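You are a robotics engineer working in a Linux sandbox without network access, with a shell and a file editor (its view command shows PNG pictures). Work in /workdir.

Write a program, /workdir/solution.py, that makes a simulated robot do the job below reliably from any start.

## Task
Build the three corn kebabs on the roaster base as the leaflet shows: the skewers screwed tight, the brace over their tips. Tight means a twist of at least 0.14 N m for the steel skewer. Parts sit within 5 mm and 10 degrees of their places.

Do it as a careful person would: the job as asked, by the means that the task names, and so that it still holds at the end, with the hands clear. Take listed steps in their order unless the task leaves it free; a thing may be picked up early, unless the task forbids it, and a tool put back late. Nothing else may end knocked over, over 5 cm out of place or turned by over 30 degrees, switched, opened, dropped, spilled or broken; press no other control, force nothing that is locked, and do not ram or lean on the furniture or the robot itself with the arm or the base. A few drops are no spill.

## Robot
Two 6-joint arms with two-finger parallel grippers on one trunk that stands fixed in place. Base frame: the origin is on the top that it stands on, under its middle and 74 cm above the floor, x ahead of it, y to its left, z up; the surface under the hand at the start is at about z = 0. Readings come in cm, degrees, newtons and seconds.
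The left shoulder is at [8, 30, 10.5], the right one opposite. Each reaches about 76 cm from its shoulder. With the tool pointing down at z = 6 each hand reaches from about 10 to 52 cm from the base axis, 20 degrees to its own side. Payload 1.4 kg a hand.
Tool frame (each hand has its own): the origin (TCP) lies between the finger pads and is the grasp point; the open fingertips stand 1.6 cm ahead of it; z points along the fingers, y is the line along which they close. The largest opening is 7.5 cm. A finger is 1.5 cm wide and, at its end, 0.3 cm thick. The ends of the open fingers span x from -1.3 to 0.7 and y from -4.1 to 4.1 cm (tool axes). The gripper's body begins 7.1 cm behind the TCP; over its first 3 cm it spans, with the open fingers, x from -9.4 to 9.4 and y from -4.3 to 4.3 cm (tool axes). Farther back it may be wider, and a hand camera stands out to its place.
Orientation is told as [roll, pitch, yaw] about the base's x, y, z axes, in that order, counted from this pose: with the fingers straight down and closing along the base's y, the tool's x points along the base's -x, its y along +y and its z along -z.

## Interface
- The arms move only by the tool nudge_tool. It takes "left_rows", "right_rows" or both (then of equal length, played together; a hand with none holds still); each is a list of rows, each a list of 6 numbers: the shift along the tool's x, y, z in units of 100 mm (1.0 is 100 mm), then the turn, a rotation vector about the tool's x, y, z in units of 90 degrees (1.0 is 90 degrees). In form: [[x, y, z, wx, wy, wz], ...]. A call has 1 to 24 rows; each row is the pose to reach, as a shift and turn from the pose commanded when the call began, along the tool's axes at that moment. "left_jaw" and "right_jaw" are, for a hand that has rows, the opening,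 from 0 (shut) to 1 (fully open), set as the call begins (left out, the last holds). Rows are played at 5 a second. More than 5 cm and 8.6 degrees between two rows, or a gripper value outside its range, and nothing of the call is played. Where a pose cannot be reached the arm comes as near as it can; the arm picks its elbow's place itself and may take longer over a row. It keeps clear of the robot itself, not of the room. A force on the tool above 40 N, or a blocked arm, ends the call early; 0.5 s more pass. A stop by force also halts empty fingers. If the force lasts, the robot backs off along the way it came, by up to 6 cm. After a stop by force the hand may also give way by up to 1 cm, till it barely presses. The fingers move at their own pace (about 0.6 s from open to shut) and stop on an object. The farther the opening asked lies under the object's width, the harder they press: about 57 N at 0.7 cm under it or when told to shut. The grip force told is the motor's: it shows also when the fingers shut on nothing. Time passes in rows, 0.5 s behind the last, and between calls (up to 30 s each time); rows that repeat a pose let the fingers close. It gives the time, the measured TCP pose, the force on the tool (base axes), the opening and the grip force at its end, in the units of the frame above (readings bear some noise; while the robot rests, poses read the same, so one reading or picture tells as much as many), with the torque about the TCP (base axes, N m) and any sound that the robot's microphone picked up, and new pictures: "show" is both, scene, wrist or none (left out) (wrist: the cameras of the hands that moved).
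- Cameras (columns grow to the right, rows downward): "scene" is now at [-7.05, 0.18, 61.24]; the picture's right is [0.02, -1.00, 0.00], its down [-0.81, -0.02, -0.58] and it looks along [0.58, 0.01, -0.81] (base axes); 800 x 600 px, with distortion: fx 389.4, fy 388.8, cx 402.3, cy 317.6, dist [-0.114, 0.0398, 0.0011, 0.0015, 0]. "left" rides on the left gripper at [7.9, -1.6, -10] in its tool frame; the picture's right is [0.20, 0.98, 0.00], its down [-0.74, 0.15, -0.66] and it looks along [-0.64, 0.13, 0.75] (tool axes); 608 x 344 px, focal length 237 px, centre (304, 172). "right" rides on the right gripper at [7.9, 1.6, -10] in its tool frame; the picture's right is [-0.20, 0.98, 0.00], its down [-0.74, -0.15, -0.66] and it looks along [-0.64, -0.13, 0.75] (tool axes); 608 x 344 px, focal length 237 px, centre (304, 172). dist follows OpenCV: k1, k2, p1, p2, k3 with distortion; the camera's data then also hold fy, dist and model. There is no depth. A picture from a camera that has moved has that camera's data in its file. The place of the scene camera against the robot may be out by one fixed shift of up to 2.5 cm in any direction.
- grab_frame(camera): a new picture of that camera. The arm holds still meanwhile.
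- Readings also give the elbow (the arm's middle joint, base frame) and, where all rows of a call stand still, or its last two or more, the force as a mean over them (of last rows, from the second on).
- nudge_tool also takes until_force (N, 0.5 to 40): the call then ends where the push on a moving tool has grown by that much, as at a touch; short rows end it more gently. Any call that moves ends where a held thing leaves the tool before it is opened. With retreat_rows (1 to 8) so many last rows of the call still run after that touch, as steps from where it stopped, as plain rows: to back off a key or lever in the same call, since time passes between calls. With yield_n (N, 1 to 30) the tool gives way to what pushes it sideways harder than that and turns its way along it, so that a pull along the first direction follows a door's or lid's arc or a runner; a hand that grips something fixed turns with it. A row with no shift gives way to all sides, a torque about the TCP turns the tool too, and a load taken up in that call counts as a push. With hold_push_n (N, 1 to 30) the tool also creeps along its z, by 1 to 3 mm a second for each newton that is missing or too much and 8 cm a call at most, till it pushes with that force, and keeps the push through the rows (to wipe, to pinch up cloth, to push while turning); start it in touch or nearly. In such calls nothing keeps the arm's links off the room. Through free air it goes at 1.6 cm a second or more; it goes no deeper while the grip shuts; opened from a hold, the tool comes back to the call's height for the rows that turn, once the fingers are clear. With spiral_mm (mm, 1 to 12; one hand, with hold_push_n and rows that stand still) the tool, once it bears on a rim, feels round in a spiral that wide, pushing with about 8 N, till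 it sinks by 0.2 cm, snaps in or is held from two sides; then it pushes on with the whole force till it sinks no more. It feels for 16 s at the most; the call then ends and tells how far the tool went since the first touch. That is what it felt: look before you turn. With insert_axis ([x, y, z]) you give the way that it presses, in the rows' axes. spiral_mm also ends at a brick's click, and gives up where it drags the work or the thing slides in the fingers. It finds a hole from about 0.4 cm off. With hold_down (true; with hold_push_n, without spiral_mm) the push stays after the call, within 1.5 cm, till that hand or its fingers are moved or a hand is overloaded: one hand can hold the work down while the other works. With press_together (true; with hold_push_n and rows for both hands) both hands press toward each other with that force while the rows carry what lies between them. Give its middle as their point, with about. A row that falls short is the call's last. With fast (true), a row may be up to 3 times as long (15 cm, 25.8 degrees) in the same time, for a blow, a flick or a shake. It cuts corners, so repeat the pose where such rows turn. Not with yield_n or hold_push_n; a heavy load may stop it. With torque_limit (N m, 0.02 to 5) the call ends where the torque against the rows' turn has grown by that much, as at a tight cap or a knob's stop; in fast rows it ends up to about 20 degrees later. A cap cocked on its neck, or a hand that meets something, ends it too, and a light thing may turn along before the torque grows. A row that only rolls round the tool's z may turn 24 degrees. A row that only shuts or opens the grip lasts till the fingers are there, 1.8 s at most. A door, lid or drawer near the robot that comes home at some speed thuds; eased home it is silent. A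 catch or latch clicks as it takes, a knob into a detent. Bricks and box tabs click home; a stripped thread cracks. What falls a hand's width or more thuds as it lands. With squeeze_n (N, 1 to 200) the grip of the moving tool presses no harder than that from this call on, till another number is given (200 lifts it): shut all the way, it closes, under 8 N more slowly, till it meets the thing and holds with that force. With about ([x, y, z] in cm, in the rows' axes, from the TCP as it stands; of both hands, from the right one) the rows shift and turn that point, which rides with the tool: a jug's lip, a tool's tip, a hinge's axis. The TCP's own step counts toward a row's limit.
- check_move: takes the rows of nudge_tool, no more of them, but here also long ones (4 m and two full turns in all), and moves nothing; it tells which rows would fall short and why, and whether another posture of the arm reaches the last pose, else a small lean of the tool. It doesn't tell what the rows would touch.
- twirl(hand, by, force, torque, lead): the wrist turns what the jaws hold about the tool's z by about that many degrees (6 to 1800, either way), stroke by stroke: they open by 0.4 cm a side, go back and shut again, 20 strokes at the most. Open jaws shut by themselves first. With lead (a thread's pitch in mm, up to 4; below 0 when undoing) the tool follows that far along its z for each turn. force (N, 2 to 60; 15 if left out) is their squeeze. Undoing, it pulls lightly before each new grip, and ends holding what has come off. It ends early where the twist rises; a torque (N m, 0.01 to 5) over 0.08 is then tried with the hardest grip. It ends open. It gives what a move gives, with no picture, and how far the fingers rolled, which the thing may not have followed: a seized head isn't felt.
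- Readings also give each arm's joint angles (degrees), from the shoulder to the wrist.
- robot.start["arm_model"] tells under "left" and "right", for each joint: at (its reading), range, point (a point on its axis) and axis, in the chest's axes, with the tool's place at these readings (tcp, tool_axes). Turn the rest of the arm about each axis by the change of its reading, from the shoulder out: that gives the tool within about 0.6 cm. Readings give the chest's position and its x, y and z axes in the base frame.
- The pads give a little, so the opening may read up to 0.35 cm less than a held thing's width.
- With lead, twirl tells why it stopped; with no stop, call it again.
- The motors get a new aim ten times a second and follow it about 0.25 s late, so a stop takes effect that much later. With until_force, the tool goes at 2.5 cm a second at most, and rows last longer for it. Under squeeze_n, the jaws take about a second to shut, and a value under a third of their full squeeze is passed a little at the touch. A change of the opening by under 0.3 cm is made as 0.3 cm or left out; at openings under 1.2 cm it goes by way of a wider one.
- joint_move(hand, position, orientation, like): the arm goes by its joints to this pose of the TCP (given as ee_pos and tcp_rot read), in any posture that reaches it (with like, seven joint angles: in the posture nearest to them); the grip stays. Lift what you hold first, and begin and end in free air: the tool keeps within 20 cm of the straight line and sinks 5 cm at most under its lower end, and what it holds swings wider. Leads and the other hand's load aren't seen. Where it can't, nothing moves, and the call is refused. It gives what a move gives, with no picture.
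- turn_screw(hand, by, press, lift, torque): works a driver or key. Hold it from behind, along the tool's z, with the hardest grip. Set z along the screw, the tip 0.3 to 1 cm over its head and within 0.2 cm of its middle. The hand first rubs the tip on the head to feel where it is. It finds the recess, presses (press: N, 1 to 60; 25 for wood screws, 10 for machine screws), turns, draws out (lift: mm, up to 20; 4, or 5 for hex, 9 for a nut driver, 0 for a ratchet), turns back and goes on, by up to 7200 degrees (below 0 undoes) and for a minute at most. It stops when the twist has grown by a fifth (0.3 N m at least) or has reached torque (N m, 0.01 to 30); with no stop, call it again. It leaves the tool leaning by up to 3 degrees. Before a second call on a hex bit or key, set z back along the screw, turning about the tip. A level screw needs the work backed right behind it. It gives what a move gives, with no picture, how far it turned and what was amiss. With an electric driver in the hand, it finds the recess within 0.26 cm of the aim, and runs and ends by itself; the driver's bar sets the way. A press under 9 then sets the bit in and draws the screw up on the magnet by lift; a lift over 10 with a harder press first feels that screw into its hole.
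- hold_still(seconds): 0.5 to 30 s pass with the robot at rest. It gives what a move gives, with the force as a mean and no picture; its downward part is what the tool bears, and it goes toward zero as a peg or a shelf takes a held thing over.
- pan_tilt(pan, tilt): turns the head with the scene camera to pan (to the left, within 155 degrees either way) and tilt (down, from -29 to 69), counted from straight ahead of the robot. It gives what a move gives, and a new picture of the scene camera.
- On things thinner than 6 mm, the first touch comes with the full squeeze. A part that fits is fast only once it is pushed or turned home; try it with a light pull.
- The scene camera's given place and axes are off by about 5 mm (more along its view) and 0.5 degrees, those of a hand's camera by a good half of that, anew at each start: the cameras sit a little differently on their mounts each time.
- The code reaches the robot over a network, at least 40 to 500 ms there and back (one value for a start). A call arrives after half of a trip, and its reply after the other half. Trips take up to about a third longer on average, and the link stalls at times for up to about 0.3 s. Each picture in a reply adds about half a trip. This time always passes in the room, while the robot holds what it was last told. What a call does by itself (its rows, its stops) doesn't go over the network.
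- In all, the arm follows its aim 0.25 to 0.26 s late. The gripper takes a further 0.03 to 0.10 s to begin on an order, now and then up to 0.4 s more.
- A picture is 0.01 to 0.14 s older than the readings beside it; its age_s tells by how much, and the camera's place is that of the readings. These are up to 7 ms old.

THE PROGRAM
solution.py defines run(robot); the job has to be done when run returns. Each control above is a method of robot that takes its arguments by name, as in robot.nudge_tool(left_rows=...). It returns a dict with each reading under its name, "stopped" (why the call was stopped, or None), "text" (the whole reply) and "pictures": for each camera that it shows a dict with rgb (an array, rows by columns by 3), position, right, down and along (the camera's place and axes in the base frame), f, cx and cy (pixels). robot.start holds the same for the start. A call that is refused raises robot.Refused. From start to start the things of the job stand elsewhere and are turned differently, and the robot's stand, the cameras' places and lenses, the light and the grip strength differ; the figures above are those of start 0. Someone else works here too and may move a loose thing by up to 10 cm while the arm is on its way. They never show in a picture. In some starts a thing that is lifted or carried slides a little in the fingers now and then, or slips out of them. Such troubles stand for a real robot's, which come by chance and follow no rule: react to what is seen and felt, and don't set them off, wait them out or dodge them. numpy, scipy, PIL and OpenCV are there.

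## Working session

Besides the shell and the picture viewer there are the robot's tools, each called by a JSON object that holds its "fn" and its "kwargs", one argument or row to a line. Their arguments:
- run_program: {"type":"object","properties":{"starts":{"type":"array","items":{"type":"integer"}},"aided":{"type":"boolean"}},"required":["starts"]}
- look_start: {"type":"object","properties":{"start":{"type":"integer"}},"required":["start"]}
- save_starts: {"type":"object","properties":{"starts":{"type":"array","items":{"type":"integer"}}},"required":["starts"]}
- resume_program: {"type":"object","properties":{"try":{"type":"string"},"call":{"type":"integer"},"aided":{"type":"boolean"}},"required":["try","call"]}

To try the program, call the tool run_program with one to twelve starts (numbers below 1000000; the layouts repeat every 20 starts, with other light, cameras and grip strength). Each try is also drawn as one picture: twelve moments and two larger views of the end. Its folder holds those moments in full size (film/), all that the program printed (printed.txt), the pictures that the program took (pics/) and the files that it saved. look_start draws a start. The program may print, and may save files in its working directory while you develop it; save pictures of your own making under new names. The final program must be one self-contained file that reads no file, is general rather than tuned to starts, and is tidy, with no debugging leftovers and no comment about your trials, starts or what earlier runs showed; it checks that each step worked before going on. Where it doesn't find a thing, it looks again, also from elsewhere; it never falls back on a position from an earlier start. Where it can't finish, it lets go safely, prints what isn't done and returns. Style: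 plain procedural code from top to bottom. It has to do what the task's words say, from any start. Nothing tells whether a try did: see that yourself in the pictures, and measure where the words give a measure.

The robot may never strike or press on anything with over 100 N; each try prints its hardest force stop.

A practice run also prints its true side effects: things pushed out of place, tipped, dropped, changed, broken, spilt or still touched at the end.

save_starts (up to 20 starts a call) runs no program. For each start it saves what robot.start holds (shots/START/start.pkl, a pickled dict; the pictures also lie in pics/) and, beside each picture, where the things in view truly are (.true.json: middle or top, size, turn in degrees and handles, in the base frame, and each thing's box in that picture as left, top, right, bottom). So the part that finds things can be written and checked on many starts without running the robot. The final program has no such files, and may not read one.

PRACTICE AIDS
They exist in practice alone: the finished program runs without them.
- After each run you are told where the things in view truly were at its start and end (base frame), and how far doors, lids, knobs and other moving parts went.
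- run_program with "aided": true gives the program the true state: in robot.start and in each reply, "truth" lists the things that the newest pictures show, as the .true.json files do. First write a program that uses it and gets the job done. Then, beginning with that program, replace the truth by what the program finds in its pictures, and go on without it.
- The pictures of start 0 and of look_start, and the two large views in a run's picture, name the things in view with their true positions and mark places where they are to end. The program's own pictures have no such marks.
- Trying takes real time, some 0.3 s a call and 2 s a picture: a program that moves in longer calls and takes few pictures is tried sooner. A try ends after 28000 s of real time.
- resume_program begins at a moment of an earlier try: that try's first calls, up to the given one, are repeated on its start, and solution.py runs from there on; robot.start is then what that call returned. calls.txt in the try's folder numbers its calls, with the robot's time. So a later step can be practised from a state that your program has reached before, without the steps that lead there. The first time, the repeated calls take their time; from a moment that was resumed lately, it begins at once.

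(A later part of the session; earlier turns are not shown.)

{"fn": "run_program", "kwargs": {
  "starts": [55,56,57,58,59,60,61,62,64,65,66,67]
}}

```text
start 55: the program ran to its end; ended at 1205 s after 840 calls; force stops 0; side effects: none; picture: runs/023_start55/film.png
truly, at the start (base frame, cm): roaster base middle [41.3, -4.6, 1.2], turned -88.0 degrees; corn wheel middle [34.0, 12.3, 2.3], turned 157.0 degrees; corn wheel middle [42.9, 14.0, 2.3], turned 173.0 degrees; corn wheel middle [18.4, 10.4, 1.1], turned 42.0 degrees; zucchini round middle [28.8, -40.6, 2.1], turned 49.0 degrees; zucchini round middle [21.1, -20.3, 0.9], turned -83.0 degrees; zucchini round middle [38.5, -39.1, 2.1], turned 60.0 degrees; sausage round middle [20.1, -28.9, 1.0], turned -12.0 degrees; sausage round middle [36.0, -31.5, 2.2], turned -90.0 degrees; sausage round middle [52.1, -40.1, 1.0], turned -172.0 degrees; corn wheel middle [31.2, 29.4, 2.3], turned -19.0 degrees; corn wheel middle [34.4, 20.0, 2.3], turned -90.0 degrees; corn wheel middle [34.6, 37.0, 1.1], turned 27.0 degrees; skewer brace middle [49.9, 24.5, 3.5], turned 83.0 degrees; steel skewer middle [44.0, -23.7, 8.0], turned -90.0 degrees; steel skewer middle [43.6, -33.4, 8.0], turned -88.0 degrees
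truly, at the end (base frame, cm): roaster base middle [41.3, -4.6, 1.2], turned -88.0 degrees; corn wheel middle [46.5, -4.3, 4.3], turned 117.0 degrees; corn wheel middle [38.6, -0.1, 4.3], turned 154.0 degrees; corn wheel middle [46.5, -4.4, 10.3], turned -8.0 degrees; zucchini round middle [38.8, -9.3, 6.3], turned 130.0 degrees; zucchini round middle [46.4, -4.4, 6.3], turned -22.0 degrees; zucchini round middle [38.4, -0.2, 6.3], turned 111.0 degrees; sausage round middle [38.5, -0.3, 8.2], turned 108.0 degrees; sausage round middle [46.4, -4.5, 8.2], turned -60.0 degrees; sausage round middle [38.8, -9.2, 8.2], turned -132.0 degrees; corn wheel middle [38.4, -0.2, 10.3], turned -79.0 degrees; corn wheel middle [38.9, -9.2, 4.3], turned -120.0 degrees; corn wheel middle [38.8, -9.2, 10.3], turned -43.0 degrees; skewer brace middle [40.7, -3.4, 13.4], turned 32.0 degrees; steel skewer middle [46.5, -4.4, 8.0], turned -64.0 degrees; steel skewer middle [38.5, -0.2, 8.0], turned -44.0 degrees

start 56: the program ran to its end; ended at 1285 s after 755 calls; force stops 0; side effects: none; picture: runs/023_start56/film.png
truly, at the start (base frame, cm): roaster base middle [39.4, 9.9, 1.2], turned -91.0 degrees; corn wheel middle [27.3, 40.3, 2.3], turned 84.0 degrees; corn wheel middle [17.4, 22.1, 1.1], turned -112.0 degrees; corn wheel middle [17.8, 46.7, 1.1], turned -135.0 degrees; zucchini round middle [23.2, -6.1, 2.1], turned -14.0 degrees; zucchini round middle [25.3, -30.1, 0.9], turned 47.0 degrees; zucchini round middle [48.7, -18.5, 1.7], turned -10.0 degrees; sausage round middle [18.6, -16.0, 1.0], turned 56.0 degrees; sausage round middle [35.2, -15.9, 2.2], turned -90.0 degrees; sausage round middle [29.5, -14.9, 2.2], turned -129.0 degrees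; corn wheel middle [30.4, 52.6, 1.1], turned -1.0 degrees; corn wheel middle [35.7, 36.2, 2.3], turned -92.0 degrees; corn wheel middle [43.7, 28.3, 2.3], turned 139.0 degrees; skewer brace middle [50.0, 40.2, 3.2], turned -19.0 degrees; steel skewer middle [43.3, -8.2, 8.0], turned -90.0 degrees; steel skewer middle [43.2, -16.0, 8.0], turned -90.0 degrees
truly, at the end (base frame, cm): roaster base middle [39.4, 9.9, 1.2], turned -91.0 degrees; corn wheel middle [44.6, 9.8, 10.3], turned 4.0 degrees; corn wheel middle [36.9, 14.4, 4.3], turned -32.0 degrees; corn wheel middle [36.9, 14.4, 10.3], turned 106.0 degrees; zucchini round middle [44.5, 9.9, 6.3], turned 15.0 degrees; zucchini round middle [36.7, 5.4, 6.3], turned 30.0 degrees; zucchini round middle [36.8, 14.4, 6.3], turned 21.0 degrees; sausage round middle [36.7, 5.5, 8.2], turned 5.0 degrees; sausage round middle [44.6, 10.0, 8.2], turned -61.0 degrees; sausage round middle [36.8, 14.5, 8.2], turned -99.0 degrees; corn wheel middle [36.6, 5.5, 10.3], turned -161.0 degrees; corn wheel middle [36.6, 5.4, 4.3], turned -143.0 degrees; corn wheel middle [44.7, 9.8, 4.3], turned 108.0 degrees; skewer brace middle [40.7, 9.9, 13.4], turned -92.0 degrees; steel skewer middle [44.6, 9.8, 8.0], turned -70.0 degrees; steel skewer middle [36.9, 14.5, 8.0], turned -42.0 degrees

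start 57: the program ran to its end; ended at 1418 s after 929 calls; force stops 0; side effects: none; picture: runs/023_start57/film.png
truly, at the start (base frame, cm): roaster base middle [32.3, 4.0, 1.2], turned -89.0 degrees; corn wheel middle [15.2, 21.9, 1.1], turned -20.0 degrees; corn wheel middle [43.2, 18.5, 2.3], turned -85.0 degrees; corn wheel middle [26.6, 22.2, 2.3], turned 130.0 degrees; zucchini round middle [46.8, -29.4, 1.6], turned -155.0 degrees; zucchini round middle [22.8, -38.2, 0.9], turned -78.0 degrees; zucchini round middle [13.2, -13.7, 0.9], turned -72.0 degrees; sausage round middle [21.8, -23.1, 2.2], turned 31.0 degrees; sausage round middle [32.6, -21.0, 2.2], turned -89.0 degrees; sausage round middle [27.4, -31.8, 2.2], turned 42.0 degrees; corn wheel middle [22.0, 40.1, 2.3], turned 57.0 degrees; corn wheel middle [29.4, 30.0, 2.3], turned -90.0 degrees; corn wheel middle [33.0, 45.7, 1.1], turned 50.0 degrees; skewer brace middle [41.0, 29.8, 3.2], turned -90.0 degrees; steel skewer middle [40.5, -13.2, 8.0], turned -89.0 degrees; steel skewer middle [40.6, -20.9, 8.0], turned -89.0 degrees
truly, at the end (base frame, cm): roaster base middle [32.2, 3.9, 1.2], turned -90.0 degrees; corn wheel middle [37.4, 3.9, 10.3], turned -90.0 degrees; corn wheel middle [37.5, 3.9, 4.3], turned -106.0 degrees; corn wheel middle [29.5, 8.4, 4.3], turned 80.0 degrees; zucchini round middle [29.6, 8.4, 6.3], turned -76.0 degrees; zucchini round middle [29.7, -0.7, 6.3], turned 40.0 degrees; zucchini round middle [37.4, 3.9, 6.3], turned -151.0 degrees; sausage round middle [29.6, 8.5, 8.2], turned 1.0 degrees; sausage round middle [29.5, -0.5, 8.2], turned 131.0 degrees; corn wheel middle [29.5, 8.4, 10.3], turned -53.0 degrees; corn wheel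 middle [29.6, -0.5, 4.3], turned -170.0 degrees; corn wheel middle [29.6, -0.6, 10.3], turned -61.0 degrees; skewer brace middle [33.5, 4.1, 13.4], turned -90.0 degrees; steel skewer middle [37.4, 4.0, 8.0], turned -62.0 degrees; steel skewer middle [29.6, 8.4, 8.0], turned -31.0 degrees; steel skewer middle [29.6, -0.6, 8.0], turned -34.0 degrees

start 58: the program ran to its end; ended at 1399 s after 938 calls; force stops 0; side effects: none; picture: runs/023_start58/film.png
truly, at the start (base frame, cm): roaster base middle [33.0, 8.3, 1.2], turned -83.0 degrees; corn wheel middle [20.6, 24.1, 2.3], turned -31.0 degrees; corn wheel middle [14.3, 46.8, 1.1], turned 7.0 degrees; corn wheel middle [12.6, 22.0, 1.1], turned 165.0 degrees; zucchini round middle [12.1, -10.6, 0.9], turned -174.0 degrees; zucchini round middle [21.1, -17.3, 2.1], turned -135.0 degrees; zucchini round middle [23.0, -34.1, 0.9], turned -99.0 degrees; sausage round middle [13.5, -16.4, 1.0], turned -49.0 degrees; sausage round middle [31.0, -16.5, 2.2], turned -90.0 degrees; sausage round middle [27.7, -20.9, 2.2], turned -90.0 degrees; corn wheel middle [29.4, 35.0, 2.3], turned -90.0 degrees; corn wheel middle [29.8, 47.9, 2.0], turned -39.0 degrees; skewer brace middle [41.4, 30.4, 3.2], turned -74.0 degrees; steel skewer middle [39.0, -8.7, 8.0], turned -90.0 degrees; steel skewer middle [39.0, -16.5, 8.0], turned -90.0 degrees; steel skewer middle [39.0, -24.3, 8.0], turned -90.0 degrees
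truly, at the end (base frame, cm): roaster base middle [32.9, 8.2, 1.2], turned -83.0 degrees; corn wheel middle [38.1, 8.9, 4.3], turned -130.0 degrees; corn wheel middle [38.0, 8.8, 10.3], turned -158.0 degrees; corn wheel middle [29.8, 12.4, 10.3], turned 105.0 degrees; zucchini round middle [38.1, 8.7, 6.3], turned 115.0 degrees; zucchini round middle [29.8, 12.4, 6.3], turned -165.0 degrees; zucchini round middle [30.8, 3.5, 6.3], turned 12.0 degrees; sausage round middle [30.9, 3.4, 8.2], turned -140.0 degrees; sausage round middle [38.1, 8.8, 8.2], turned -70.0 degrees; sausage round middle [29.7, 12.4, 8.2], turned -30.0 degrees; corn wheel middle [30.8, 3.5, 10.3], turned 82.0 degrees; corn wheel middle [29.7, 12.5, 4.3], turned -160.0 degrees; corn wheel middle [30.8, 3.6, 4.3], turned -133.0 degrees; skewer brace middle [34.2, 8.4, 13.4], turned -85.0 degrees; steel skewer middle [38.1, 8.8, 8.0], turned -60.0 degrees; steel skewer middle [29.8, 12.4, 8.0], turned -42.0 degrees

start 59: the program ran to its end; ended at 1748 s after 1347 calls; force stops 0; side effects: none; picture: runs/023_start59/film.png
truly, at the start (base frame, cm): roaster base middle [32.6, 9.1, 1.2], turned -90.0 degrees; corn wheel middle [17.4, 45.1, 1.9], turned 49.0 degrees; corn wheel middle [20.6, 52.5, 1.1], turned -15.0 degrees; corn wheel middle [38.0, 23.7, 2.3], turned 161.0 degrees; zucchini round middle [19.0, -8.3, 2.1], turned -76.0 degrees; zucchini round middle [30.8, -10.1, 2.1], turned 11.0 degrees; zucchini round middle [24.1, -21.7, 2.1], turned 155.0 degrees; sausage round middle [19.8, -32.0, 1.0], turned -144.0 degrees; sausage round middle [30.5, -15.4, 2.2], turned -90.0 degrees; sausage round middle [44.6, -20.1, 1.0], turned 42.0 degrees;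 corn wheel middle [31.7, 46.3, 2.3], turned -77.0 degrees; corn wheel middle [29.4, 35.0, 2.3], turned -90.0 degrees; corn wheel middle [15.6, 22.5, 1.1], turned 55.0 degrees; skewer brace middle [43.4, 40.2, 3.2], turned 104.0 degrees; steel skewer middle [38.5, -7.7, 8.0], turned -90.0 degrees; steel skewer middle [38.5, -15.5, 8.0], turned -90.0 degrees
truly, at the end (base frame, cm): roaster base middle [32.5, 9.1, 1.2], turned -90.0 degrees; corn wheel middle [29.9, 4.6, 10.3], turned -134.0 degrees; corn wheel middle [37.6, 9.1, 10.3], turned -115.0 degrees; corn wheel middle [37.8, 9.1, 4.3], turned 125.0 degrees; zucchini round middle [29.8, 13.6, 6.3], turned -106.0 degrees; zucchini round middle [37.6, 9.0, 6.3], turned 21.0 degrees; zucchini round middle [29.8, 4.6, 6.3], turned -135.0 degrees; sausage round middle [29.8, 4.6, 8.2], turned 6.0 degrees; sausage round middle [37.6, 9.0, 8.2], turned -69.0 degrees; sausage round middle [29.8, 13.6, 8.2], turned 92.0 degrees; corn wheel middle [29.9, 4.6, 4.3], turned -157.0 degrees; corn wheel middle [29.8, 13.7, 4.3], turned -159.0 degrees; corn wheel middle [29.8, 13.6, 10.3], turned 65.0 degrees; skewer brace middle [31.8, 10.2, 13.4], turned 30.0 degrees; steel skewer middle [37.7, 9.1, 8.0], turned -58.0 degrees; steel skewer middle [29.9, 13.6, 8.0], turned -42.0 degrees

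start 60: the program ran to its end; ended at 1573 s after 1138 calls; force stops 0; side effects: none; picture: runs/023_start60/film.png
truly, at the start (base frame, cm): roaster base middle [32.3, -0.3, 1.2], turned -91.0 degrees; corn wheel middle [17.2, 22.6, 1.1], turned -91.0 degrees; corn wheel middle [23.6, 39.6, 1.8], turned 86.0 degrees; corn wheel middle [33.3, 38.7, 2.0], turned 150.0 degrees; zucchini round middle [24.8, -19.4, 2.1], turned -102.0 degrees; zucchini round middle [44.3, -19.9, 1.5], turned 102.0 degrees; zucchini round middle [44.0, -29.1, 1.7], turned -16.0 degrees; sausage round middle [38.4, -13.2, 1.7], turned -8.0 degrees; sausage round middle [30.4, -26.6, 2.2], turned -87.0 degrees; sausage round middle [12.9, -19.8, 1.0], turned -147.0 degrees; corn wheel middle [15.4, 30.6, 1.1], turned -167.0 degrees; corn wheel middle [30.7, 25.7, 2.3], turned -90.0 degrees; corn wheel middle [21.6, 14.8, 2.3], turned -99.0 degrees; skewer brace middle [45.9, 28.9, 3.2], turned -77.0 degrees; steel skewer middle [38.1, -18.4, 8.0], turned -87.0 degrees; steel skewer middle [38.4, -26.2, 8.0], turned -87.0 degrees
truly, at the end (base frame, cm): roaster base middle [32.3, -0.3, 1.2], turned -91.0 degrees; corn wheel middle [29.5, -4.7, 4.3], turned 168.0 degrees; corn wheel middle [37.4, -0.4, 10.3], turned -24.0 degrees; corn wheel middle [29.6, -4.7, 10.3], turned 36.0 degrees; zucchini round middle [37.4, -0.4, 6.3], turned -133.0 degrees; zucchini round middle [29.7, 4.2, 6.3], turned 152.0 degrees; zucchini round middle [29.5, -4.7, 6.3], turned 48.0 degrees; sausage round middle [37.4, -0.3, 8.2], turned -59.0 degrees; sausage round middle [29.7, 4.3, 8.2], turned -18.0 degrees; sausage round middle [29.6, -4.9, 8.2], turned -118.0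 degrees; corn wheel middle [29.7, 4.2, 10.3], turned 42.0 degrees; corn wheel middle [29.7, 4.4, 4.3], turned -150.0 degrees; corn wheel middle [37.4, -0.4, 4.3], turned -148.0 degrees; skewer brace middle [33.6, -0.2, 13.4], turned -91.0 degrees; steel skewer middle [37.5, -0.4, 8.0], turned -59.0 degrees; steel skewer middle [29.7, 4.3, 8.0], turned -40.0 degrees

start 61: the program ran to its end; ended at 1286 s after 919 calls; force stops 0; side effects: none; picture: runs/023_start61/film.png
truly, at the start (base frame, cm): roaster base middle [36.1, 7.4, 1.2], turned -91.0 degrees; corn wheel middle [45.2, 24.8, 2.3], turned 151.0 degrees; corn wheel middle [17.5, 23.0, 1.1], turned -175.0 degrees; zucchini round middle [51.6, -25.6, 0.9], turned 180.0 degrees; zucchini round middle [49.8, -7.5, 1.6], turned 133.0 degrees; zucchini round middle [30.0, -22.2, 2.1], turned -148.0 degrees; sausage round middle [50.7, -17.2, 1.0], turned 122.0 degrees; sausage round middle [36.4, -17.0, 2.2], turned -87.0 degrees; sausage round middle [39.4, -24.7, 2.2], turned 49.0 degrees; corn wheel middle [35.6, 49.4, 1.9], turned 68.0 degrees; corn wheel middle [34.6, 36.2, 2.3], turned -93.0 degrees; corn wheel middle [29.1, 25.0, 2.3], turned -161.0 degrees; skewer brace middle [51.3, 40.4, 3.2], turned -76.0 degrees; steel skewer middle [43.9, -8.8, 8.0], turned -87.0 degrees; steel skewer middle [44.3, -16.6, 8.0], turned -87.0 degrees; steel skewer middle [44.7, -24.4, 8.0], turned -87.0 degrees
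truly, at the end (base frame, cm): roaster base middle [36.1, 7.4, 1.2], turned -91.0 degrees; corn wheel middle [33.6, 11.8, 10.3], turned 9.0 degrees; corn wheel middle [33.6, 11.8, 4.3], turned 122.0 degrees; corn wheel middle [33.5, 2.9, 4.3], turned 94.0 degrees; zucchini round middle [33.3, 2.8, 6.3], turned -135.0 degrees; zucchini round middle [41.2, 7.2, 6.3], turned 177.0 degrees; zucchini round middle [33.6, 11.8, 6.3], turned -103.0 degrees; sausage round middle [33.5, 11.8, 8.2], turned 172.0 degrees; sausage round middle [33.3, 2.9, 8.2], turned 89.0 degrees; corn wheel middle [33.5, 2.8, 10.3], turned -21.0 degrees; corn wheel middle [41.3, 7.2, 10.3], turned -144.0 degrees; corn wheel middle [41.3, 7.2, 4.3], turned 140.0 degrees; skewer brace middle [37.4, 7.3, 13.4], turned -92.0 degrees; steel skewer middle [41.3, 7.3, 8.0], turned -68.0 degrees; steel skewer middle [33.5, 11.9, 8.0], turned -49.0 degrees; steel skewer middle [33.4, 2.9, 8.0], turned -40.0 degrees

start 62: the program ran to its end; ended at 1339 s after 810 calls; force stops 0; side effects: none; picture: runs/023_start62/film.png
truly, at the start (base frame, cm): roaster base middle [39.3, 4.6, 1.2], turned -92.0 degrees; corn wheel middle [18.8, 31.5, 1.1], turned 161.0 degrees; corn wheel middle [35.6, 46.9, 1.1], turned 13.0 degrees; corn wheel middle [17.7, 19.3, 1.1], turned -112.0 degrees; zucchini round middle [38.2, -9.8, 2.1], turned 18.0 degrees; zucchini round middle [19.7, -12.0, 0.9], turned 35.0 degrees; zucchini round middle [24.9, -34.8, 1.6], turned -162.0 degrees; sausage round middle [50.4, -11.2, 1.0], turned -174.0 degrees; sausage round middle [36.0, -21.5, 2.2], turned -90.0 degrees; sausage round middle [20.0, -20.3, 1.0], turned 18.0 degrees; corn wheel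 middle [44.0, 20.1, 2.3], turned -167.0 degrees; corn wheel middle [34.4, 30.0, 2.3], turned -90.0 degrees; corn wheel middle [30.2, 37.3, 2.3], turned 168.0 degrees; skewer brace middle [47.9, 36.6, 3.2], turned -16.0 degrees; steel skewer middle [44.0, -13.7, 8.0], turned -90.0 degrees; steel skewer middle [44.0, -21.5, 8.0], turned -90.0 degrees
truly, at the end (base frame, cm): roaster base middle [39.2, 4.6, 1.2], turned -92.0 degrees; corn wheel middle [44.4, 4.3, 10.3], turned -148.0 degrees; corn wheel middle [36.4, 0.1, 10.3], turned -56.0 degrees; corn wheel middle [36.5, 0.1, 4.3], turned 167.0 degrees; zucchini round middle [44.4, 4.3, 6.3], turned 27.0 degrees; zucchini round middle [36.9, 9.1, 6.3], turned 75.0 degrees; zucchini round middle [36.3, 0.2, 6.3], turned -50.0 degrees; sausage round middle [44.4, 4.3, 8.2], turned -134.0 degrees; sausage round middle [36.7, 9.1, 8.2], turned -59.0 degrees; sausage round middle [36.5, 0.2, 8.2], turned 88.0 degrees; corn wheel middle [44.3, 4.4, 4.3], turned -178.0 degrees; corn wheel middle [36.8, 9.2, 4.3], turned -119.0 degrees; corn wheel middle [36.8, 9.3, 10.3], turned 107.0 degrees; skewer brace middle [40.4, 4.6, 13.4], turned -92.0 degrees; steel skewer middle [44.4, 4.4, 8.0], turned -60.0 degrees; steel skewer middle [36.8, 9.2, 8.0], turned -39.0 degrees

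start 64: the program ran to its end; ended at 1421 s after 836 calls; force stops 0; side effects: none; picture: runs/023_start64/film.png
truly, at the start (base frame, cm): roaster base middle [39.8, 8.5, 1.2], turned -94.0 degrees; corn wheel middle [29.2, 52.4, 1.1], turned 63.0 degrees; corn wheel middle [38.3, 50.4, 1.1], turned -32.0 degrees; corn wheel middle [46.5, 24.4, 2.3], turned 39.0 degrees; zucchini round middle [19.5, -6.8, 0.9], turned 2.0 degrees; zucchini round middle [32.8, -23.5, 2.1], turned 46.0 degrees; zucchini round middle [24.8, -16.3, 0.9], turned -79.0 degrees; sausage round middle [24.0, -31.7, 1.0], turned 16.0 degrees; sausage round middle [39.7, -17.1, 2.2], turned -90.0 degrees; sausage round middle [53.2, -16.1, 1.7], turned -131.0 degrees; corn wheel middle [20.8, 32.2, 1.1], turned -68.0 degrees; corn wheel middle [34.4, 35.0, 2.3], turned -90.0 degrees; corn wheel middle [23.0, 21.4, 1.8], turned -2.0 degrees; skewer brace middle [46.1, 36.6, 3.2], turned -99.0 degrees; steel skewer middle [47.7, -9.3, 8.0], turned -90.0 degrees; steel skewer middle [47.7, -17.1, 8.0], turned -90.0 degrees
truly, at the end (base frame, cm): roaster base middle [39.7, 8.4, 1.2], turned -94.0 degrees; corn wheel middle [36.7, 4.1, 10.3], turned -25.0 degrees; corn wheel middle [37.4, 13.0, 10.3], turned -112.0 degrees; corn wheel middle [44.9, 8.0, 4.3], turned 9.0 degrees; zucchini round middle [44.9, 8.1, 6.3], turned 43.0 degrees; zucchini round middle [36.7, 4.0, 6.3], turned 79.0 degrees; zucchini round middle [37.4, 13.1, 6.3], turned -79.0 degrees; sausage round middle [36.7, 4.1, 8.2], turned 5.0 degrees; sausage round middle [44.9, 8.0, 8.2], turned -71.0 degrees; sausage round middle [37.4, 13.1, 8.2], turned -103.0 degrees; corn wheel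 middle [44.8, 8.0, 10.3], turned -58.0 degrees; corn wheel middle [36.7, 4.1, 4.3], turned -141.0 degrees; corn wheel middle [37.5, 13.1, 4.3], turned 49.0 degrees; skewer brace middle [41.1, 8.2, 13.4], turned -95.0 degrees; steel skewer middle [44.9, 8.0, 8.0], turned -61.0 degrees; steel skewer middle [37.5, 13.1, 8.0], turned -45.0 degrees

start 65: the program ran to its end; ended at 1768 s after 938 calls; force stops 0; side effects: none; picture: runs/023_start65/film.png
truly, at the start (base frame, cm): roaster base middle [40.0, -0.5, 1.2], turned -98.0 degrees; corn wheel middle [23.2, 36.4, 2.0], turned 20.0 degrees; corn wheel middle [34.8, 42.5, 1.1], turned -62.0 degrees; corn wheel middle [19.3, 19.7, 1.1], turned 117.0 degrees; zucchini round middle [30.9, -25.2, 2.1], turned -96.0 degrees; zucchini round middle [18.2, -23.7, 0.9], turned 158.0 degrees; zucchini round middle [50.0, -20.3, 1.6], turned 86.0 degrees; sausage round middle [36.0, -26.5, 2.2], turned -90.0 degrees; sausage round middle [49.6, -36.3, 1.7], turned -117.0 degrees; corn wheel middle [23.4, 29.6, 2.1], turned -10.0 degrees; corn wheel middle [35.1, 27.4, 2.3], turned -88.0 degrees; corn wheel middle [42.9, 21.9, 2.3], turned 120.0 degrees; skewer brace middle [47.0, 40.0, 3.2], turned -14.0 degrees; steel skewer middle [44.0, -18.7, 8.0], turned -90.0 degrees; steel skewer middle [44.0, -26.5, 8.0], turned -90.0 degrees; steel skewer middle [44.0, -34.3, 8.0], turned -90.0 degrees
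truly, at the end (base frame, cm): roaster base middle [39.9, -0.6, 1.2], turned -97.0 degrees; corn wheel middle [37.8, 4.3, 10.3], turned -141.0 degrees; corn wheel middle [36.6, -4.7, 10.3], turned 178.0 degrees; corn wheel middle [36.8, -4.7, 4.3], turned 36.0 degrees; zucchini round middle [37.7, 4.2, 6.3], turned -38.0 degrees; zucchini round middle [36.7, -4.8, 6.3], turned -112.0 degrees; zucchini round middle [44.9, -1.2, 6.3], turned 125.0 degrees; sausage round middle [36.7, -4.7, 8.2], turned -10.0 degrees; sausage round middle [45.0, -1.2, 8.2], turned -61.0 degrees; sausage round middle [37.8, 4.3, 8.2], turned -54.0 degrees; corn wheel middle [45.0, -1.2, 10.3], turned 21.0 degrees; corn wheel middle [37.8, 4.2, 4.3], turned -118.0 degrees; corn wheel middle [45.0, -1.1, 4.3], turned 101.0 degrees; skewer brace middle [41.1, -0.7, 13.4], turned -98.0 degrees; steel skewer middle [45.0, -1.2, 8.0], turned -59.0 degrees; steel skewer middle [37.8, 4.2, 8.0], turned -36.0 degrees

start 66: the program ran to its end; ended at 1180 s after 959 calls; force stops 0; side effects: none; picture: runs/023_start66/film.png
truly, at the start (base frame, cm): roaster base middle [32.7, 18.5, 1.2], turned -90.0 degrees; corn wheel middle [43.1, 33.6, 2.3], turned 60.0 degrees; corn wheel middle [27.3, 36.8, 2.3], turned -76.0 degrees; zucchini round middle [15.0, 3.7, 0.9], turned -164.0 degrees; zucchini round middle [23.2, -17.0, 2.1], turned 163.0 degrees; zucchini round middle [33.3, -14.6, 2.1], turned -21.0 degrees; sausage round middle [46.7, -8.0, 1.0], turned -21.0 degrees; sausage round middle [31.0, -6.5, 2.2], turned -90.0 degrees; sausage round middle [22.3, -22.9, 1.0], turned 81.0 degrees; corn wheel middle [36.7, 58.5, 1.8], turned -102.0 degrees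; corn wheel middle [29.4, 45.0, 2.3], turned -90.0 degrees; corn wheel middle [14.3, 48.7, 1.1], turned -82.0 degrees; skewer brace middle [39.6, 45.0, 3.2], turned -90.0 degrees; steel skewer middle [39.0, 1.3, 8.0], turned -90.0 degrees; steel skewer middle [39.0, -6.5, 8.0], turned -90.0 degrees; steel skewer middle [39.0, -14.3, 8.0], turned -90.0 degrees
truly, at the end (base frame, cm): roaster base middle [32.7, 18.5, 1.2], turned -90.0 degrees; corn wheel middle [30.1, 23.0, 4.3], turned 30.0 degrees; corn wheel middle [30.0, 14.1, 10.3], turned -170.0 degrees; corn wheel middle [37.9, 18.4, 4.3], turned -145.0 degrees; zucchini round middle [30.1, 23.1, 6.3], turned -124.0 degrees; zucchini round middle [30.0, 13.9, 6.3], turned 142.0 degrees; zucchini round middle [37.8, 18.5, 6.3], turned 19.0 degrees; sausage round middle [37.8, 18.5, 8.2], turned -11.0 degrees; sausage round middle [30.0, 23.0, 8.2], turned -61.0 degrees; sausage round middle [30.1, 13.9, 8.2], turned -179.0 degrees; corn wheel middle [37.9, 18.5, 10.3], turned -170.0 degrees; corn wheel middle [30.0, 14.0, 4.3], turned -160.0 degrees; corn wheel middle [30.1, 23.0, 10.3], turned -102.0 degrees; skewer brace middle [34.0, 18.6, 13.4], turned -90.0 degrees; steel skewer middle [30.1, 23.0, 8.0], turned -39.0 degrees; steel skewer middle [37.9, 18.4, 8.0], turned -52.0 degrees

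start 67: the program ran to its end; ended at 1545 s after 904 calls; force stops 0; side effects: none; picture: runs/023_start67/film.png
truly, at the start (base frame, cm): roaster base middle [37.5, -6.0, 1.2], turned -90.0 degrees; corn wheel middle [39.1, 9.4, 2.3], turned -53.0 degrees; corn wheel middle [18.8, 18.0, 1.1], turned -146.0 degrees; corn wheel middle [33.1, 26.4, 2.3], turned -79.0 degrees; zucchini round middle [23.2, -21.2, 2.1], turned 41.0 degrees; zucchini round middle [34.0, -22.8, 2.1], turned 8.0 degrees; zucchini round middle [27.8, -27.5, 2.1], turned -155.0 degrees; sausage round middle [32.6, 5.5, 1.5], turned 2.0 degrees; sausage round middle [34.9, -32.0, 2.2], turned -86.0 degrees; sausage round middle [52.0, -36.3, 1.0], turned -55.0 degrees; corn wheel middle [19.4, 28.8, 1.1], turned -7.0 degrees; corn wheel middle [34.4, 20.0, 2.3], turned -90.0 degrees; corn wheel middle [31.0, 37.3, 1.1], turned 167.0 degrees; skewer brace middle [46.7, 30.4, 3.2], turned -47.0 degrees; steel skewer middle [42.4, -23.7, 8.0], turned -86.0 degrees; steel skewer middle [42.8, -31.5, 8.0], turned -87.0 degrees
truly, at the end (base frame, cm): roaster base middle [37.4, -6.0, 1.2], turned -90.0 degrees; corn wheel middle [42.5, -6.0, 4.3], turned -72.0 degrees; corn wheel middle [34.8, -10.5, 4.3], turned 143.0 degrees; corn wheel middle [42.7, -6.0, 10.3], turned -109.0 degrees; zucchini round middle [34.8, -1.5, 6.3], turned 0.0 degrees; zucchini round middle [42.5, -6.0, 6.3], turned 28.0 degrees; zucchini round middle [34.7, -10.6, 6.3], turned -95.0 degrees; sausage round middle [34.8, -10.5, 8.2], turned -116.0 degrees; sausage round middle [42.5, -6.0, 8.2], turned -56.0 degrees; sausage round middle [34.7, -1.5, 8.2], turned -15.0 degrees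; corn wheel middle [34.8, -1.6, 10.3], turned 32.0 degrees; corn wheel middle [34.7, -1.5, 4.3], turned -100.0 degrees; corn wheel middle [34.8, -10.7, 10.3], turned 76.0 degrees; skewer brace middle [38.6, -6.0, 13.4], turned -90.0 degrees; steel skewer middle [42.6, -6.0, 8.0], turned -69.0 degrees; steel skewer middle [34.8, -1.5, 8.0], turned -46.0 degrees
```

```bash
cd /workdir && cmp solution.py w/final_023.py && echo same && wc -l solution.py && ls runs | grep '^023' && for d in runs/023_start*; do echo "== $d  calls: $(wc -l < $d/calls.txt)  printed: $(wc -c < $d/printed.txt)"; done; head -c 1500 runs/023_start59/calls.txt
```

```text
same
1984 solution.py
023_start55
023_start56
023_start57
023_start58
023_start59
023_start60
023_start61
023_start62
023_start64
023_start65
023_start66
023_start67
== runs/023_start55  calls: 840  printed: 0
== runs/023_start56  calls: 755  printed: 0
== runs/023_start57  calls: 929  printed: 0
== runs/023_start58  calls: 938  printed: 0
== runs/023_start59  calls: 1347  printed: 0
== runs/023_start60  calls: 1138  printed: 0
== runs/023_start61  calls: 919  printed: 0
== runs/023_start62  calls: 810  printed: 0
== runs/023_start64  calls: 836  printed: 0
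== runs/023_start65  calls: 938  printed: 0
== runs/023_start66  calls: 959  printed: 0
== runs/023_start67  calls: 904  printed: 0
1 1.8 s nudge_tool
2 3.6 s nudge_tool
3 4.5 s joint_move
4 6.1 s nudge_tool
5 7.9 s nudge_tool
6 8.7 s joint_move
7 8.8 s grab_frame
8 10.9 s nudge_tool
9 11.1 s grab_frame
10 12.9 s nudge_tool
11 13.1 s grab_frame
12 13.2 s grab_frame
13 16.4 s nudge_tool
14 16.5 s grab_frame
15 19.8 s nudge_tool
16 19.9 s grab_frame
17 21.6 s nudge_tool
18 21.7 s grab_frame
19 23.4 s nudge_tool
20 23.5 s grab_frame
21 25.6 s nudge_tool
22 25.7 s grab_frame
23 30.2 s nudge_tool
24 30.3 s grab_frame
25 32.8 s nudge_tool
26 32.9 s grab_frame
27 35.0 s nudge_tool
28 35.1 s grab_frame
29 36.8 s nudge_tool
30 36.9 s grab_frame
31 39.8 s nudge_tool
32 39.9 s grab_frame
33 44.0 s nudge_tool
34 44.1 s grab_frame
35 44.2 s grab_frame
36 47.8 s nudge_tool
37 47.9 s grab_frame
38 51.2 s nudge_tool
39 51.3 s grab_frame
40 53.4 s nudge_tool
41 53.5 s grab_frame
42 55.4 s nudge_tool
43 55.5 s grab_frame
44 55.7 s grab_frame
45 58.8 s nudge_tool
46 58.9 s grab_frame
47 62.2 s nudge_tool
48 62.3 s grab_frame
49 64.0 s nudge_tool
50 64.1 s grab_frame
51 65.8 s nudge_tool
52 65.9 s grab_frame
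53 68.0 s nudge_tool
54 68.1 s grab_frame
55 72.6 s nudge_tool
56 72.7 s grab_frame
57 75.2 s nudge_tool
58 75.3 s grab_frame
59 77.4 s nudge_tool
60 77.5 s grab_frame
61 79.2 s nudge_tool
62 79.3 s grab_frame
63 82.2 s nudge_tool
64 82.3 s grab_frame
65 86.4 s nudge_tool
66 86.5 s grab_frame
67 86.7 s grab_frame
68 90.2 s nudge_tool
69 90.4 s grab_frame
70 93.7 s nudge_tool
71 93.8 s grab_frame
72 127.4 s nudge_tool
73 
```

```bash
cd /workdir && ls runs/023_start59 | head -20; head -c 600 runs/023_start59/printed.txt
```

```text
calls.txt
film
film.png
pics
printed.txt
solution.py
```

```bash
cd /workdir && for d in runs/023_start*; do echo "== $d"; awk '{ $1=""; $2=""; $3=""; print }' $d/calls.txt | sed -E 's/[0-9]+(\.[0-9]+)?/N/g' | sort | uniq -c | sort -rn | cut -c1-200; done
```

```text
== runs/023_start55
    567    nudge_tool
    205    grab_frame
     58    check_move
     10    joint_move
== runs/023_start56
    471    nudge_tool
    198    grab_frame
     73    check_move
     13    joint_move
== runs/023_start57
    524    nudge_tool
    213    grab_frame
    182    check_move
     10    joint_move
== runs/023_start58
    518    nudge_tool
    208    check_move
    201    grab_frame
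     11    joint_move
== runs/023_start59
    719    nudge_tool
    334    grab_frame
    274    check_move
     20    joint_move
== runs/023_start60
    594    nudge_tool
    269    grab_frame
    261    check_move
     14    joint_move
== runs/023_start61
    588    nudge_tool
    238    grab_frame
     82    check_move
     11    joint_move
== runs/023_start62
    513    nudge_tool
    201    grab_frame
     85    check_move
     11    joint_move
== runs/023_start64
    534    nudge_tool
    203    grab_frame
     86    check_move
     13    joint_move
== runs/023_start65
    599    nudge_tool
    252    grab_frame
     75    check_move
     12    joint_move
== runs/023_start66
    480    nudge_tool
    267    check_move
    200    grab_frame
     12    joint_move
== runs/023_start67
    579    nudge_tool
    220    grab_frame
     96    check_move
      9    joint_move
```

View /workdir/runs/023_start59/film.png

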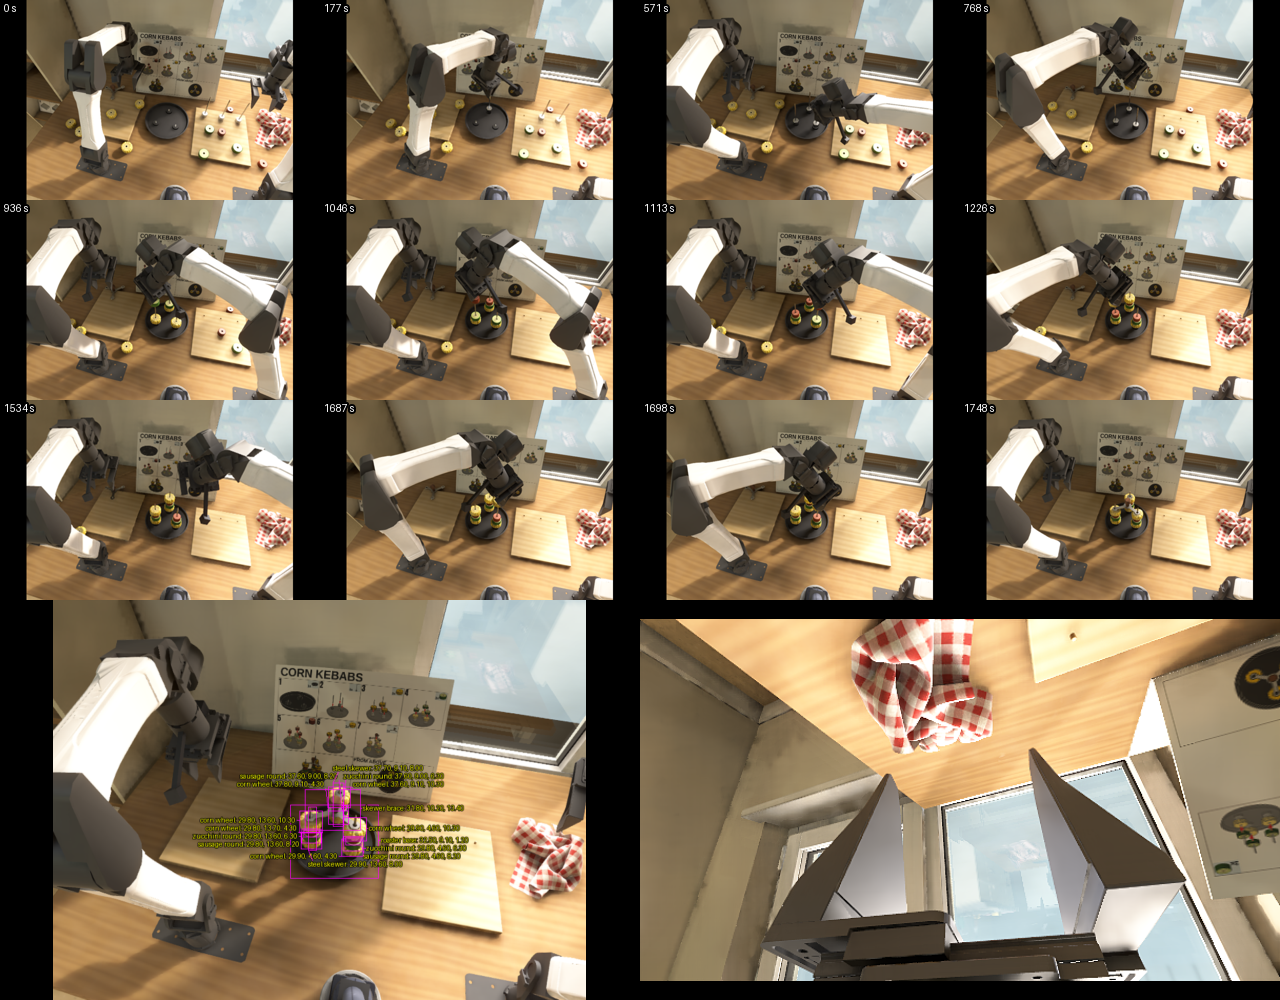

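```bash
cd /workdir && for s in 55 56 57 58 59 60 61 62 64 65 66 67; do echo "start $s: scene pics $(ls runs/023_start$s/pics | grep -c 'scene.*\(png\|jpg\)')  all $(ls runs/023_start$s/pics | grep -c 'png\|jpg')  end $(tail -1 runs/023_start$s/calls.txt)"; done; ls runs/023_start59/pics | head -8; ls runs/023_start59/pics | tail -4; ls runs/023_start59/film; grep -n "^def " solution.py | awk -F'def ' '{print $2}' | cut -d'(' -f1 | tr '\n' ' '
```

```text
start 55: scene pics 51  all 208  end 840 1205.0 s joint_move
start 56: scene pics 47  all 201  end 755 1284.6 s joint_move
start 57: scene pics 53  all 216  end 929 1417.7 s joint_move
start 58: scene pics 44  all 204  end 938 1398.8 s joint_move
start 59: scene pics 58  all 337  end 1347 1747.7 s joint_move
start 60: scene pics 64  all 272  end 1138 1573.3 s joint_move
start 61: scene pics 65  all 241  end 919 1285.9 s joint_move
start 62: scene pics 49  all 204  end 810 1338.6 s joint_move
start 64: scene pics 50  all 206  end 836 1421.3 s joint_move
start 65: scene pics 60  all 255  end 938 1767.4 s joint_move
start 66: scene pics 46  all 203  end 959 1179.5 s joint_move
start 67: scene pics 56  all 223  end 904 1545.3 s joint_move
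000_left.json
000_left.png
000_right.json
000_right.png
000_scene.json
000_scene.png
008_scene.json
008_scene.png
979_left.json
979_left.png
995_left.json
995_left.png
00_0s.png
01_177s.png
02_571s.png
03_768s.png
04_936s.png
05_1046s.png
06_1113s.png
07_1226s.png
08_1534s.png
09_1687s.png
10_1698s.png
11_1748s.png
unit norm turn turn_of about heading bearing wrap tool_axes shoulder linkage wrist_motor forward inverse joint_error true_pose joints_for joint_room box mirror camera_on_tool project rays at_height sample make_view variant camera_pose hide place_view shows nearest_views rim flanks outline nearest_edges fit edge_field along_edges lie_along lattice match search find_mount feature_tracks drift calibrate told_pose joints pose opening rows_for play pace follow line goal move settle anchor grip look begin axes_of axis_of lies place_along place_of arc facing cylinder rod_shape skewer_shape studs stack_top seat built base_shape round_shape brace_shape on_table dark_dots hole_places peaks best_turn has_colour colour_places coloured colour_contrast part_at middle underside level add_best find_rounds find_brace find_skewers thin_lines low_lines find_fallen wanted missing find_parts find_base find_leaflet find_board map_parts map_table balls balls_of base_balls obstacles above_ground ball_gap hull_gap clearance off_body allowed allowed_loosely between distance sprout route load_of travel rest stance rising survey survey_again grasp_at grasp_heights girth posture ease way_in picks plan_mount nearer_first plan_direct free_spots can_put plan_put plan_relay plan_rescue plans_for plan_strokes site_for hole_shows sight holds held_place grasp_on on_held round_held fit_slip see_held follow_base see_site bring take line_up depth has_sunk feel_in let_go leave mount put_down fetch turn_skewer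 screw clear_hands take_stock put_on learn_table run 
```

```bash
cd /workdir && sed -n '1780,1984p' solution.py
```

```text
    return miss[2] < -0.5 and norm(miss[:2]) < 0.7


def feel_in(hand, top):
    """Presses the held part lightly on its site; if it only begins to go on, it is moved round in growing circles."""
    move(hand, goal(hand)[0] - (LOW_HOVER + PRESS) * UP, step=0.4)
    (centre, axes), radii = goal(hand), (0.05, 0.17, 0.27, 0.35)
    if has_sunk(hand, top):
        return True
    for inner, outer in zip(radii, radii[1:]) if depth(hand, top) > 0.2 else ():
        points = centre + np.linspace(inner, outer, 17)[:, None] * arc(1, 0, 360, 17)
        follow(hand, [joints_for(hand, point, axes) for point in points], step=0.22)
        if has_sunk(hand, top):
            move(hand, centre, step=0.3)
            return True
    move(hand, centre + (PRESS + HOVER) * UP, step=0.8)
    return False


def let_go(hand):
    grip(hand, S.held[hand].girth + 1.2, rows=3)
    S.held[hand] = None


def leave(hand):
    """Draws the open hand away."""
    way_out = way_in(hand, S.goal[hand], opening(hand), obstacles(hand))
    if way_out is None:
        follow(hand, rising(hand, *goal(hand), goal(hand)[0][2] + 5), step=1.2)
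    else:
        move(hand, *true_pose(hand, way_out), step=1.5)


def mount(hand, k):
    """Puts the held part on at stud k."""
    part = S.held[hand]
    site = site_for(part.kind, k)
    plan = plan_mount(hand, part.kind, part.grasp, site)
    if plan is None:
        raise Trouble(f"the {part.kind} cannot be put on as it is held")
    hovers = [posture(hand, site.top + height * UP, plan.axes, part.grasp) for height in (3, 2.2, HOVER)]
    travel(hand, next(q for q in hovers if joint_room(q) > 2))
    if not any(feel_in(hand, line_up(hand, k, aim)) for aim in AIMS):
        raise Trouble(f"the {part.kind} does not go on")
    if part.kind != "skewer":
        move(hand, goal(hand)[0] - (site.top[2] - PRESS - plan.low) * UP, step=0.8)
    x = seat(part.kind, k, S.stacks[k]) + np.r_[0.25 * (part.kind == "skewer") * UP, 0, 0, 0]
    S.stacks[k] = S.stacks[k] + [part.kind]
    let_go(hand)
    seen = sight(look(hand), part.kind, x) is not None
    leave(hand)
    if not seen and sight(look(hand), part.kind, x) is None:
        raise Trouble(f"the {part.kind} is not seen in its place")


def put_down(hand, x):
    part = S.held[hand]
    travel(hand, posture(hand, x[:3] + 4 * UP, axes_of(x), part.grasp))
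    see_held(hand, look(hand))
    if not can_put(hand, part, part.grasp, x, obstacles(hand), -0.4):
        raise Trouble(f"the {part.kind} has slid in the fingers")
    bring(hand, x[:3] + 0.6 * UP, axes_of(x), step=1.2)
    settle(hand, 0.15)
    bring(hand, x[:3] - 0.1 * UP, axes_of(x), step=0.5)
    part.x = x
    S.loose.append(part)
    let_go(hand)
    leave(hand)
    found = sight(look(hand), part.kind, x, 1.0)
    part.x = x if found is None else found


def fetch(kind, k):
    """Takes a part of this kind so that it can go on at stud k, if need be by way of a free spot; gives the hand.
    One that has fallen into the dish comes first, before the stacks grow round it."""
    site = site_for(kind, k)
    parts = sorted([part for part in S.loose if part.kind == kind], key=lambda part: norm(part.x[:3] - S.base[:3]))
    for _ in range(3):
        in_dish = [part for part in parts if norm(part.x[:2] - S.base[:2]) < BASE_RADIUS]
        plan = next(plans_for(in_dish, site), None) or next(plans_for(parts, site), None)
        if plan is None:
            break
        pick, x = plan
        take(pick)
        if x is None:
            return pick.hand
        put_down(pick.hand, x)
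    raise Trouble(f"no {kind} is found within reach")


# ---------------------------------------------------------------- screwing a skewer tight

def turn_skewer(plan, degrees, squeeze, **options):
    """Turns a skewer clockwise stroke by stroke, by so many degrees or till the twist has stopped two
    strokes in a row; tells whether it has."""
    hand, path, stops = plan.hand, plan.path, 0
    travel(hand, plan.entry, plan.width + PLAY)
    move(hand, *true_pose(hand, path[plan.door]), step=1.2)
    at = plan.door
    while degrees > 0 and stops < 2:
        follow(hand, path[at::-1])
        settle(hand, 0.12)
        if abs(grip(hand, 0, squeeze, 5) - plan.width) > 0.3:
            raise Trouble("the fingers have not got the skewer")
        stopped = follow(hand, path, **options)
        if stopped and "torque" not in stopped:
            raise Trouble(f"the {hand} hand was stopped in turning the skewer: {stopped}")
        stops, degrees = stops + 1 if stopped else 0, degrees - 5 * (len(path) - 1)
        at = int(np.argmin([norm(q - S.goal[hand]) for q in path]))
        grip(hand, plan.width + PLAY, rows=2)
    follow(hand, path[at:plan.door] + path[at:plan.door:-1] + [path[plan.door]])
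    move(hand, *true_pose(hand, plan.entry), step=1.5)
    return stops == 2


def screw(k):
    """Spins the skewer down by its rod, then tightens it by its nut."""
    foot = seat("skewer", k, [])[:3]
    spin = plan_strokes(foot, 11, (0, 15, 30), 2 * ROD, 40)
    tighten = plan_strokes(foot, 1.55, (-22, -30), 2 * NUT_RADIUS - 0.1, 20)
    if spin is None or tighten is None:
        raise Trouble("there is no room for turning the skewer")
    turn_skewer(spin, 1150, 30, step=2)
    if not turn_skewer(tighten, 1300, 40, step=0.5, torque_limit=0.2):
        raise Trouble("the skewer does not get tight")
    rest(tighten.hand)


# ---------------------------------------------------------------- the job

def clear_hands():
    """Sets down what a hand still holds, and takes both hands to rest."""
    for hand in HANDS:
        part = S.held[hand]
        if holds(hand):
            see_held(hand, look(hand))
            places = (x for above in (0, 0.8) for spot in islice(free_spots(part), 60)
                      for x in plan_put(hand, part, part.grasp, spot + above * UP))
            x = next(places, None)
            if x is None:
                raise Trouble(f"there is no place to set the {part.kind} down")
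            put_down(hand, x)
        elif distance(S.goal[hand], stance(hand, *REST)) > 1:
            S.held[hand] = None
            grip(hand, opening(hand) + 1, rows=3)
            leave(hand)
        rest(hand)


def take_stock(kind, k, below):
    """Finds the base and the loose parts anew, and whether the part that was being put on is on."""
    views = survey_again()
    S.stacks[k] = below
    guess = find_base(views)
    guess = S.base if guess is None else guess
    follow_base(nearest_views(views, guess[:3] + RIM_TOP * UP, 10), guess)
    x = seat(kind, k, below)
    found = part_at(nearest_views(views, x[:3] + UP), kind, x)
    if found.likeness > 0.95 and norm(found.x[:3] - x[:3]) < 0.6:
        S.stacks[k] = below + [kind]
    map_parts(views)


def put_on(kind, k):
    """Puts a part on at stud k; after any trouble it looks over the table and begins again."""
    below = S.stacks[k]
    for attempt in range(8):
        try:
            if attempt:
                clear_hands()
                take_stock(kind, k, below)
            if S.stacks[k] == below:
                mount(fetch(kind, k), k)
            if kind == "skewer":
                screw(k)
            return
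        except (Trouble, S.robot.Refused) as trouble:
            last = trouble
    raise Trouble(last)


def learn_table():
    """Calibrates the robot and finds all things, from a second survey if the first one does not do."""
    for _ in range(2):
        views = survey()
        if calibrate(views) and map_table(views):
            return
    raise Trouble("the pictures do not tell where the roaster base is")


def run(robot):
    begin(robot)
    left = list(PARTS)
    try:
        learn_table()
        order = cycle(np.argsort(-np.linalg.norm(studs(S.base) - shoulder("right"), axis=1)))
        while left:
            put_on(left[0], next(order))
            left.pop(0)
    except (Trouble, robot.Refused) as trouble:
        print(f"Not done, because {trouble}. Still to be put on: {', '.join(left)}.")
    try:
        clear_hands()
    except (Trouble, robot.Refused) as trouble:
        print(f"The hands are not back at rest, because {trouble}.")
```

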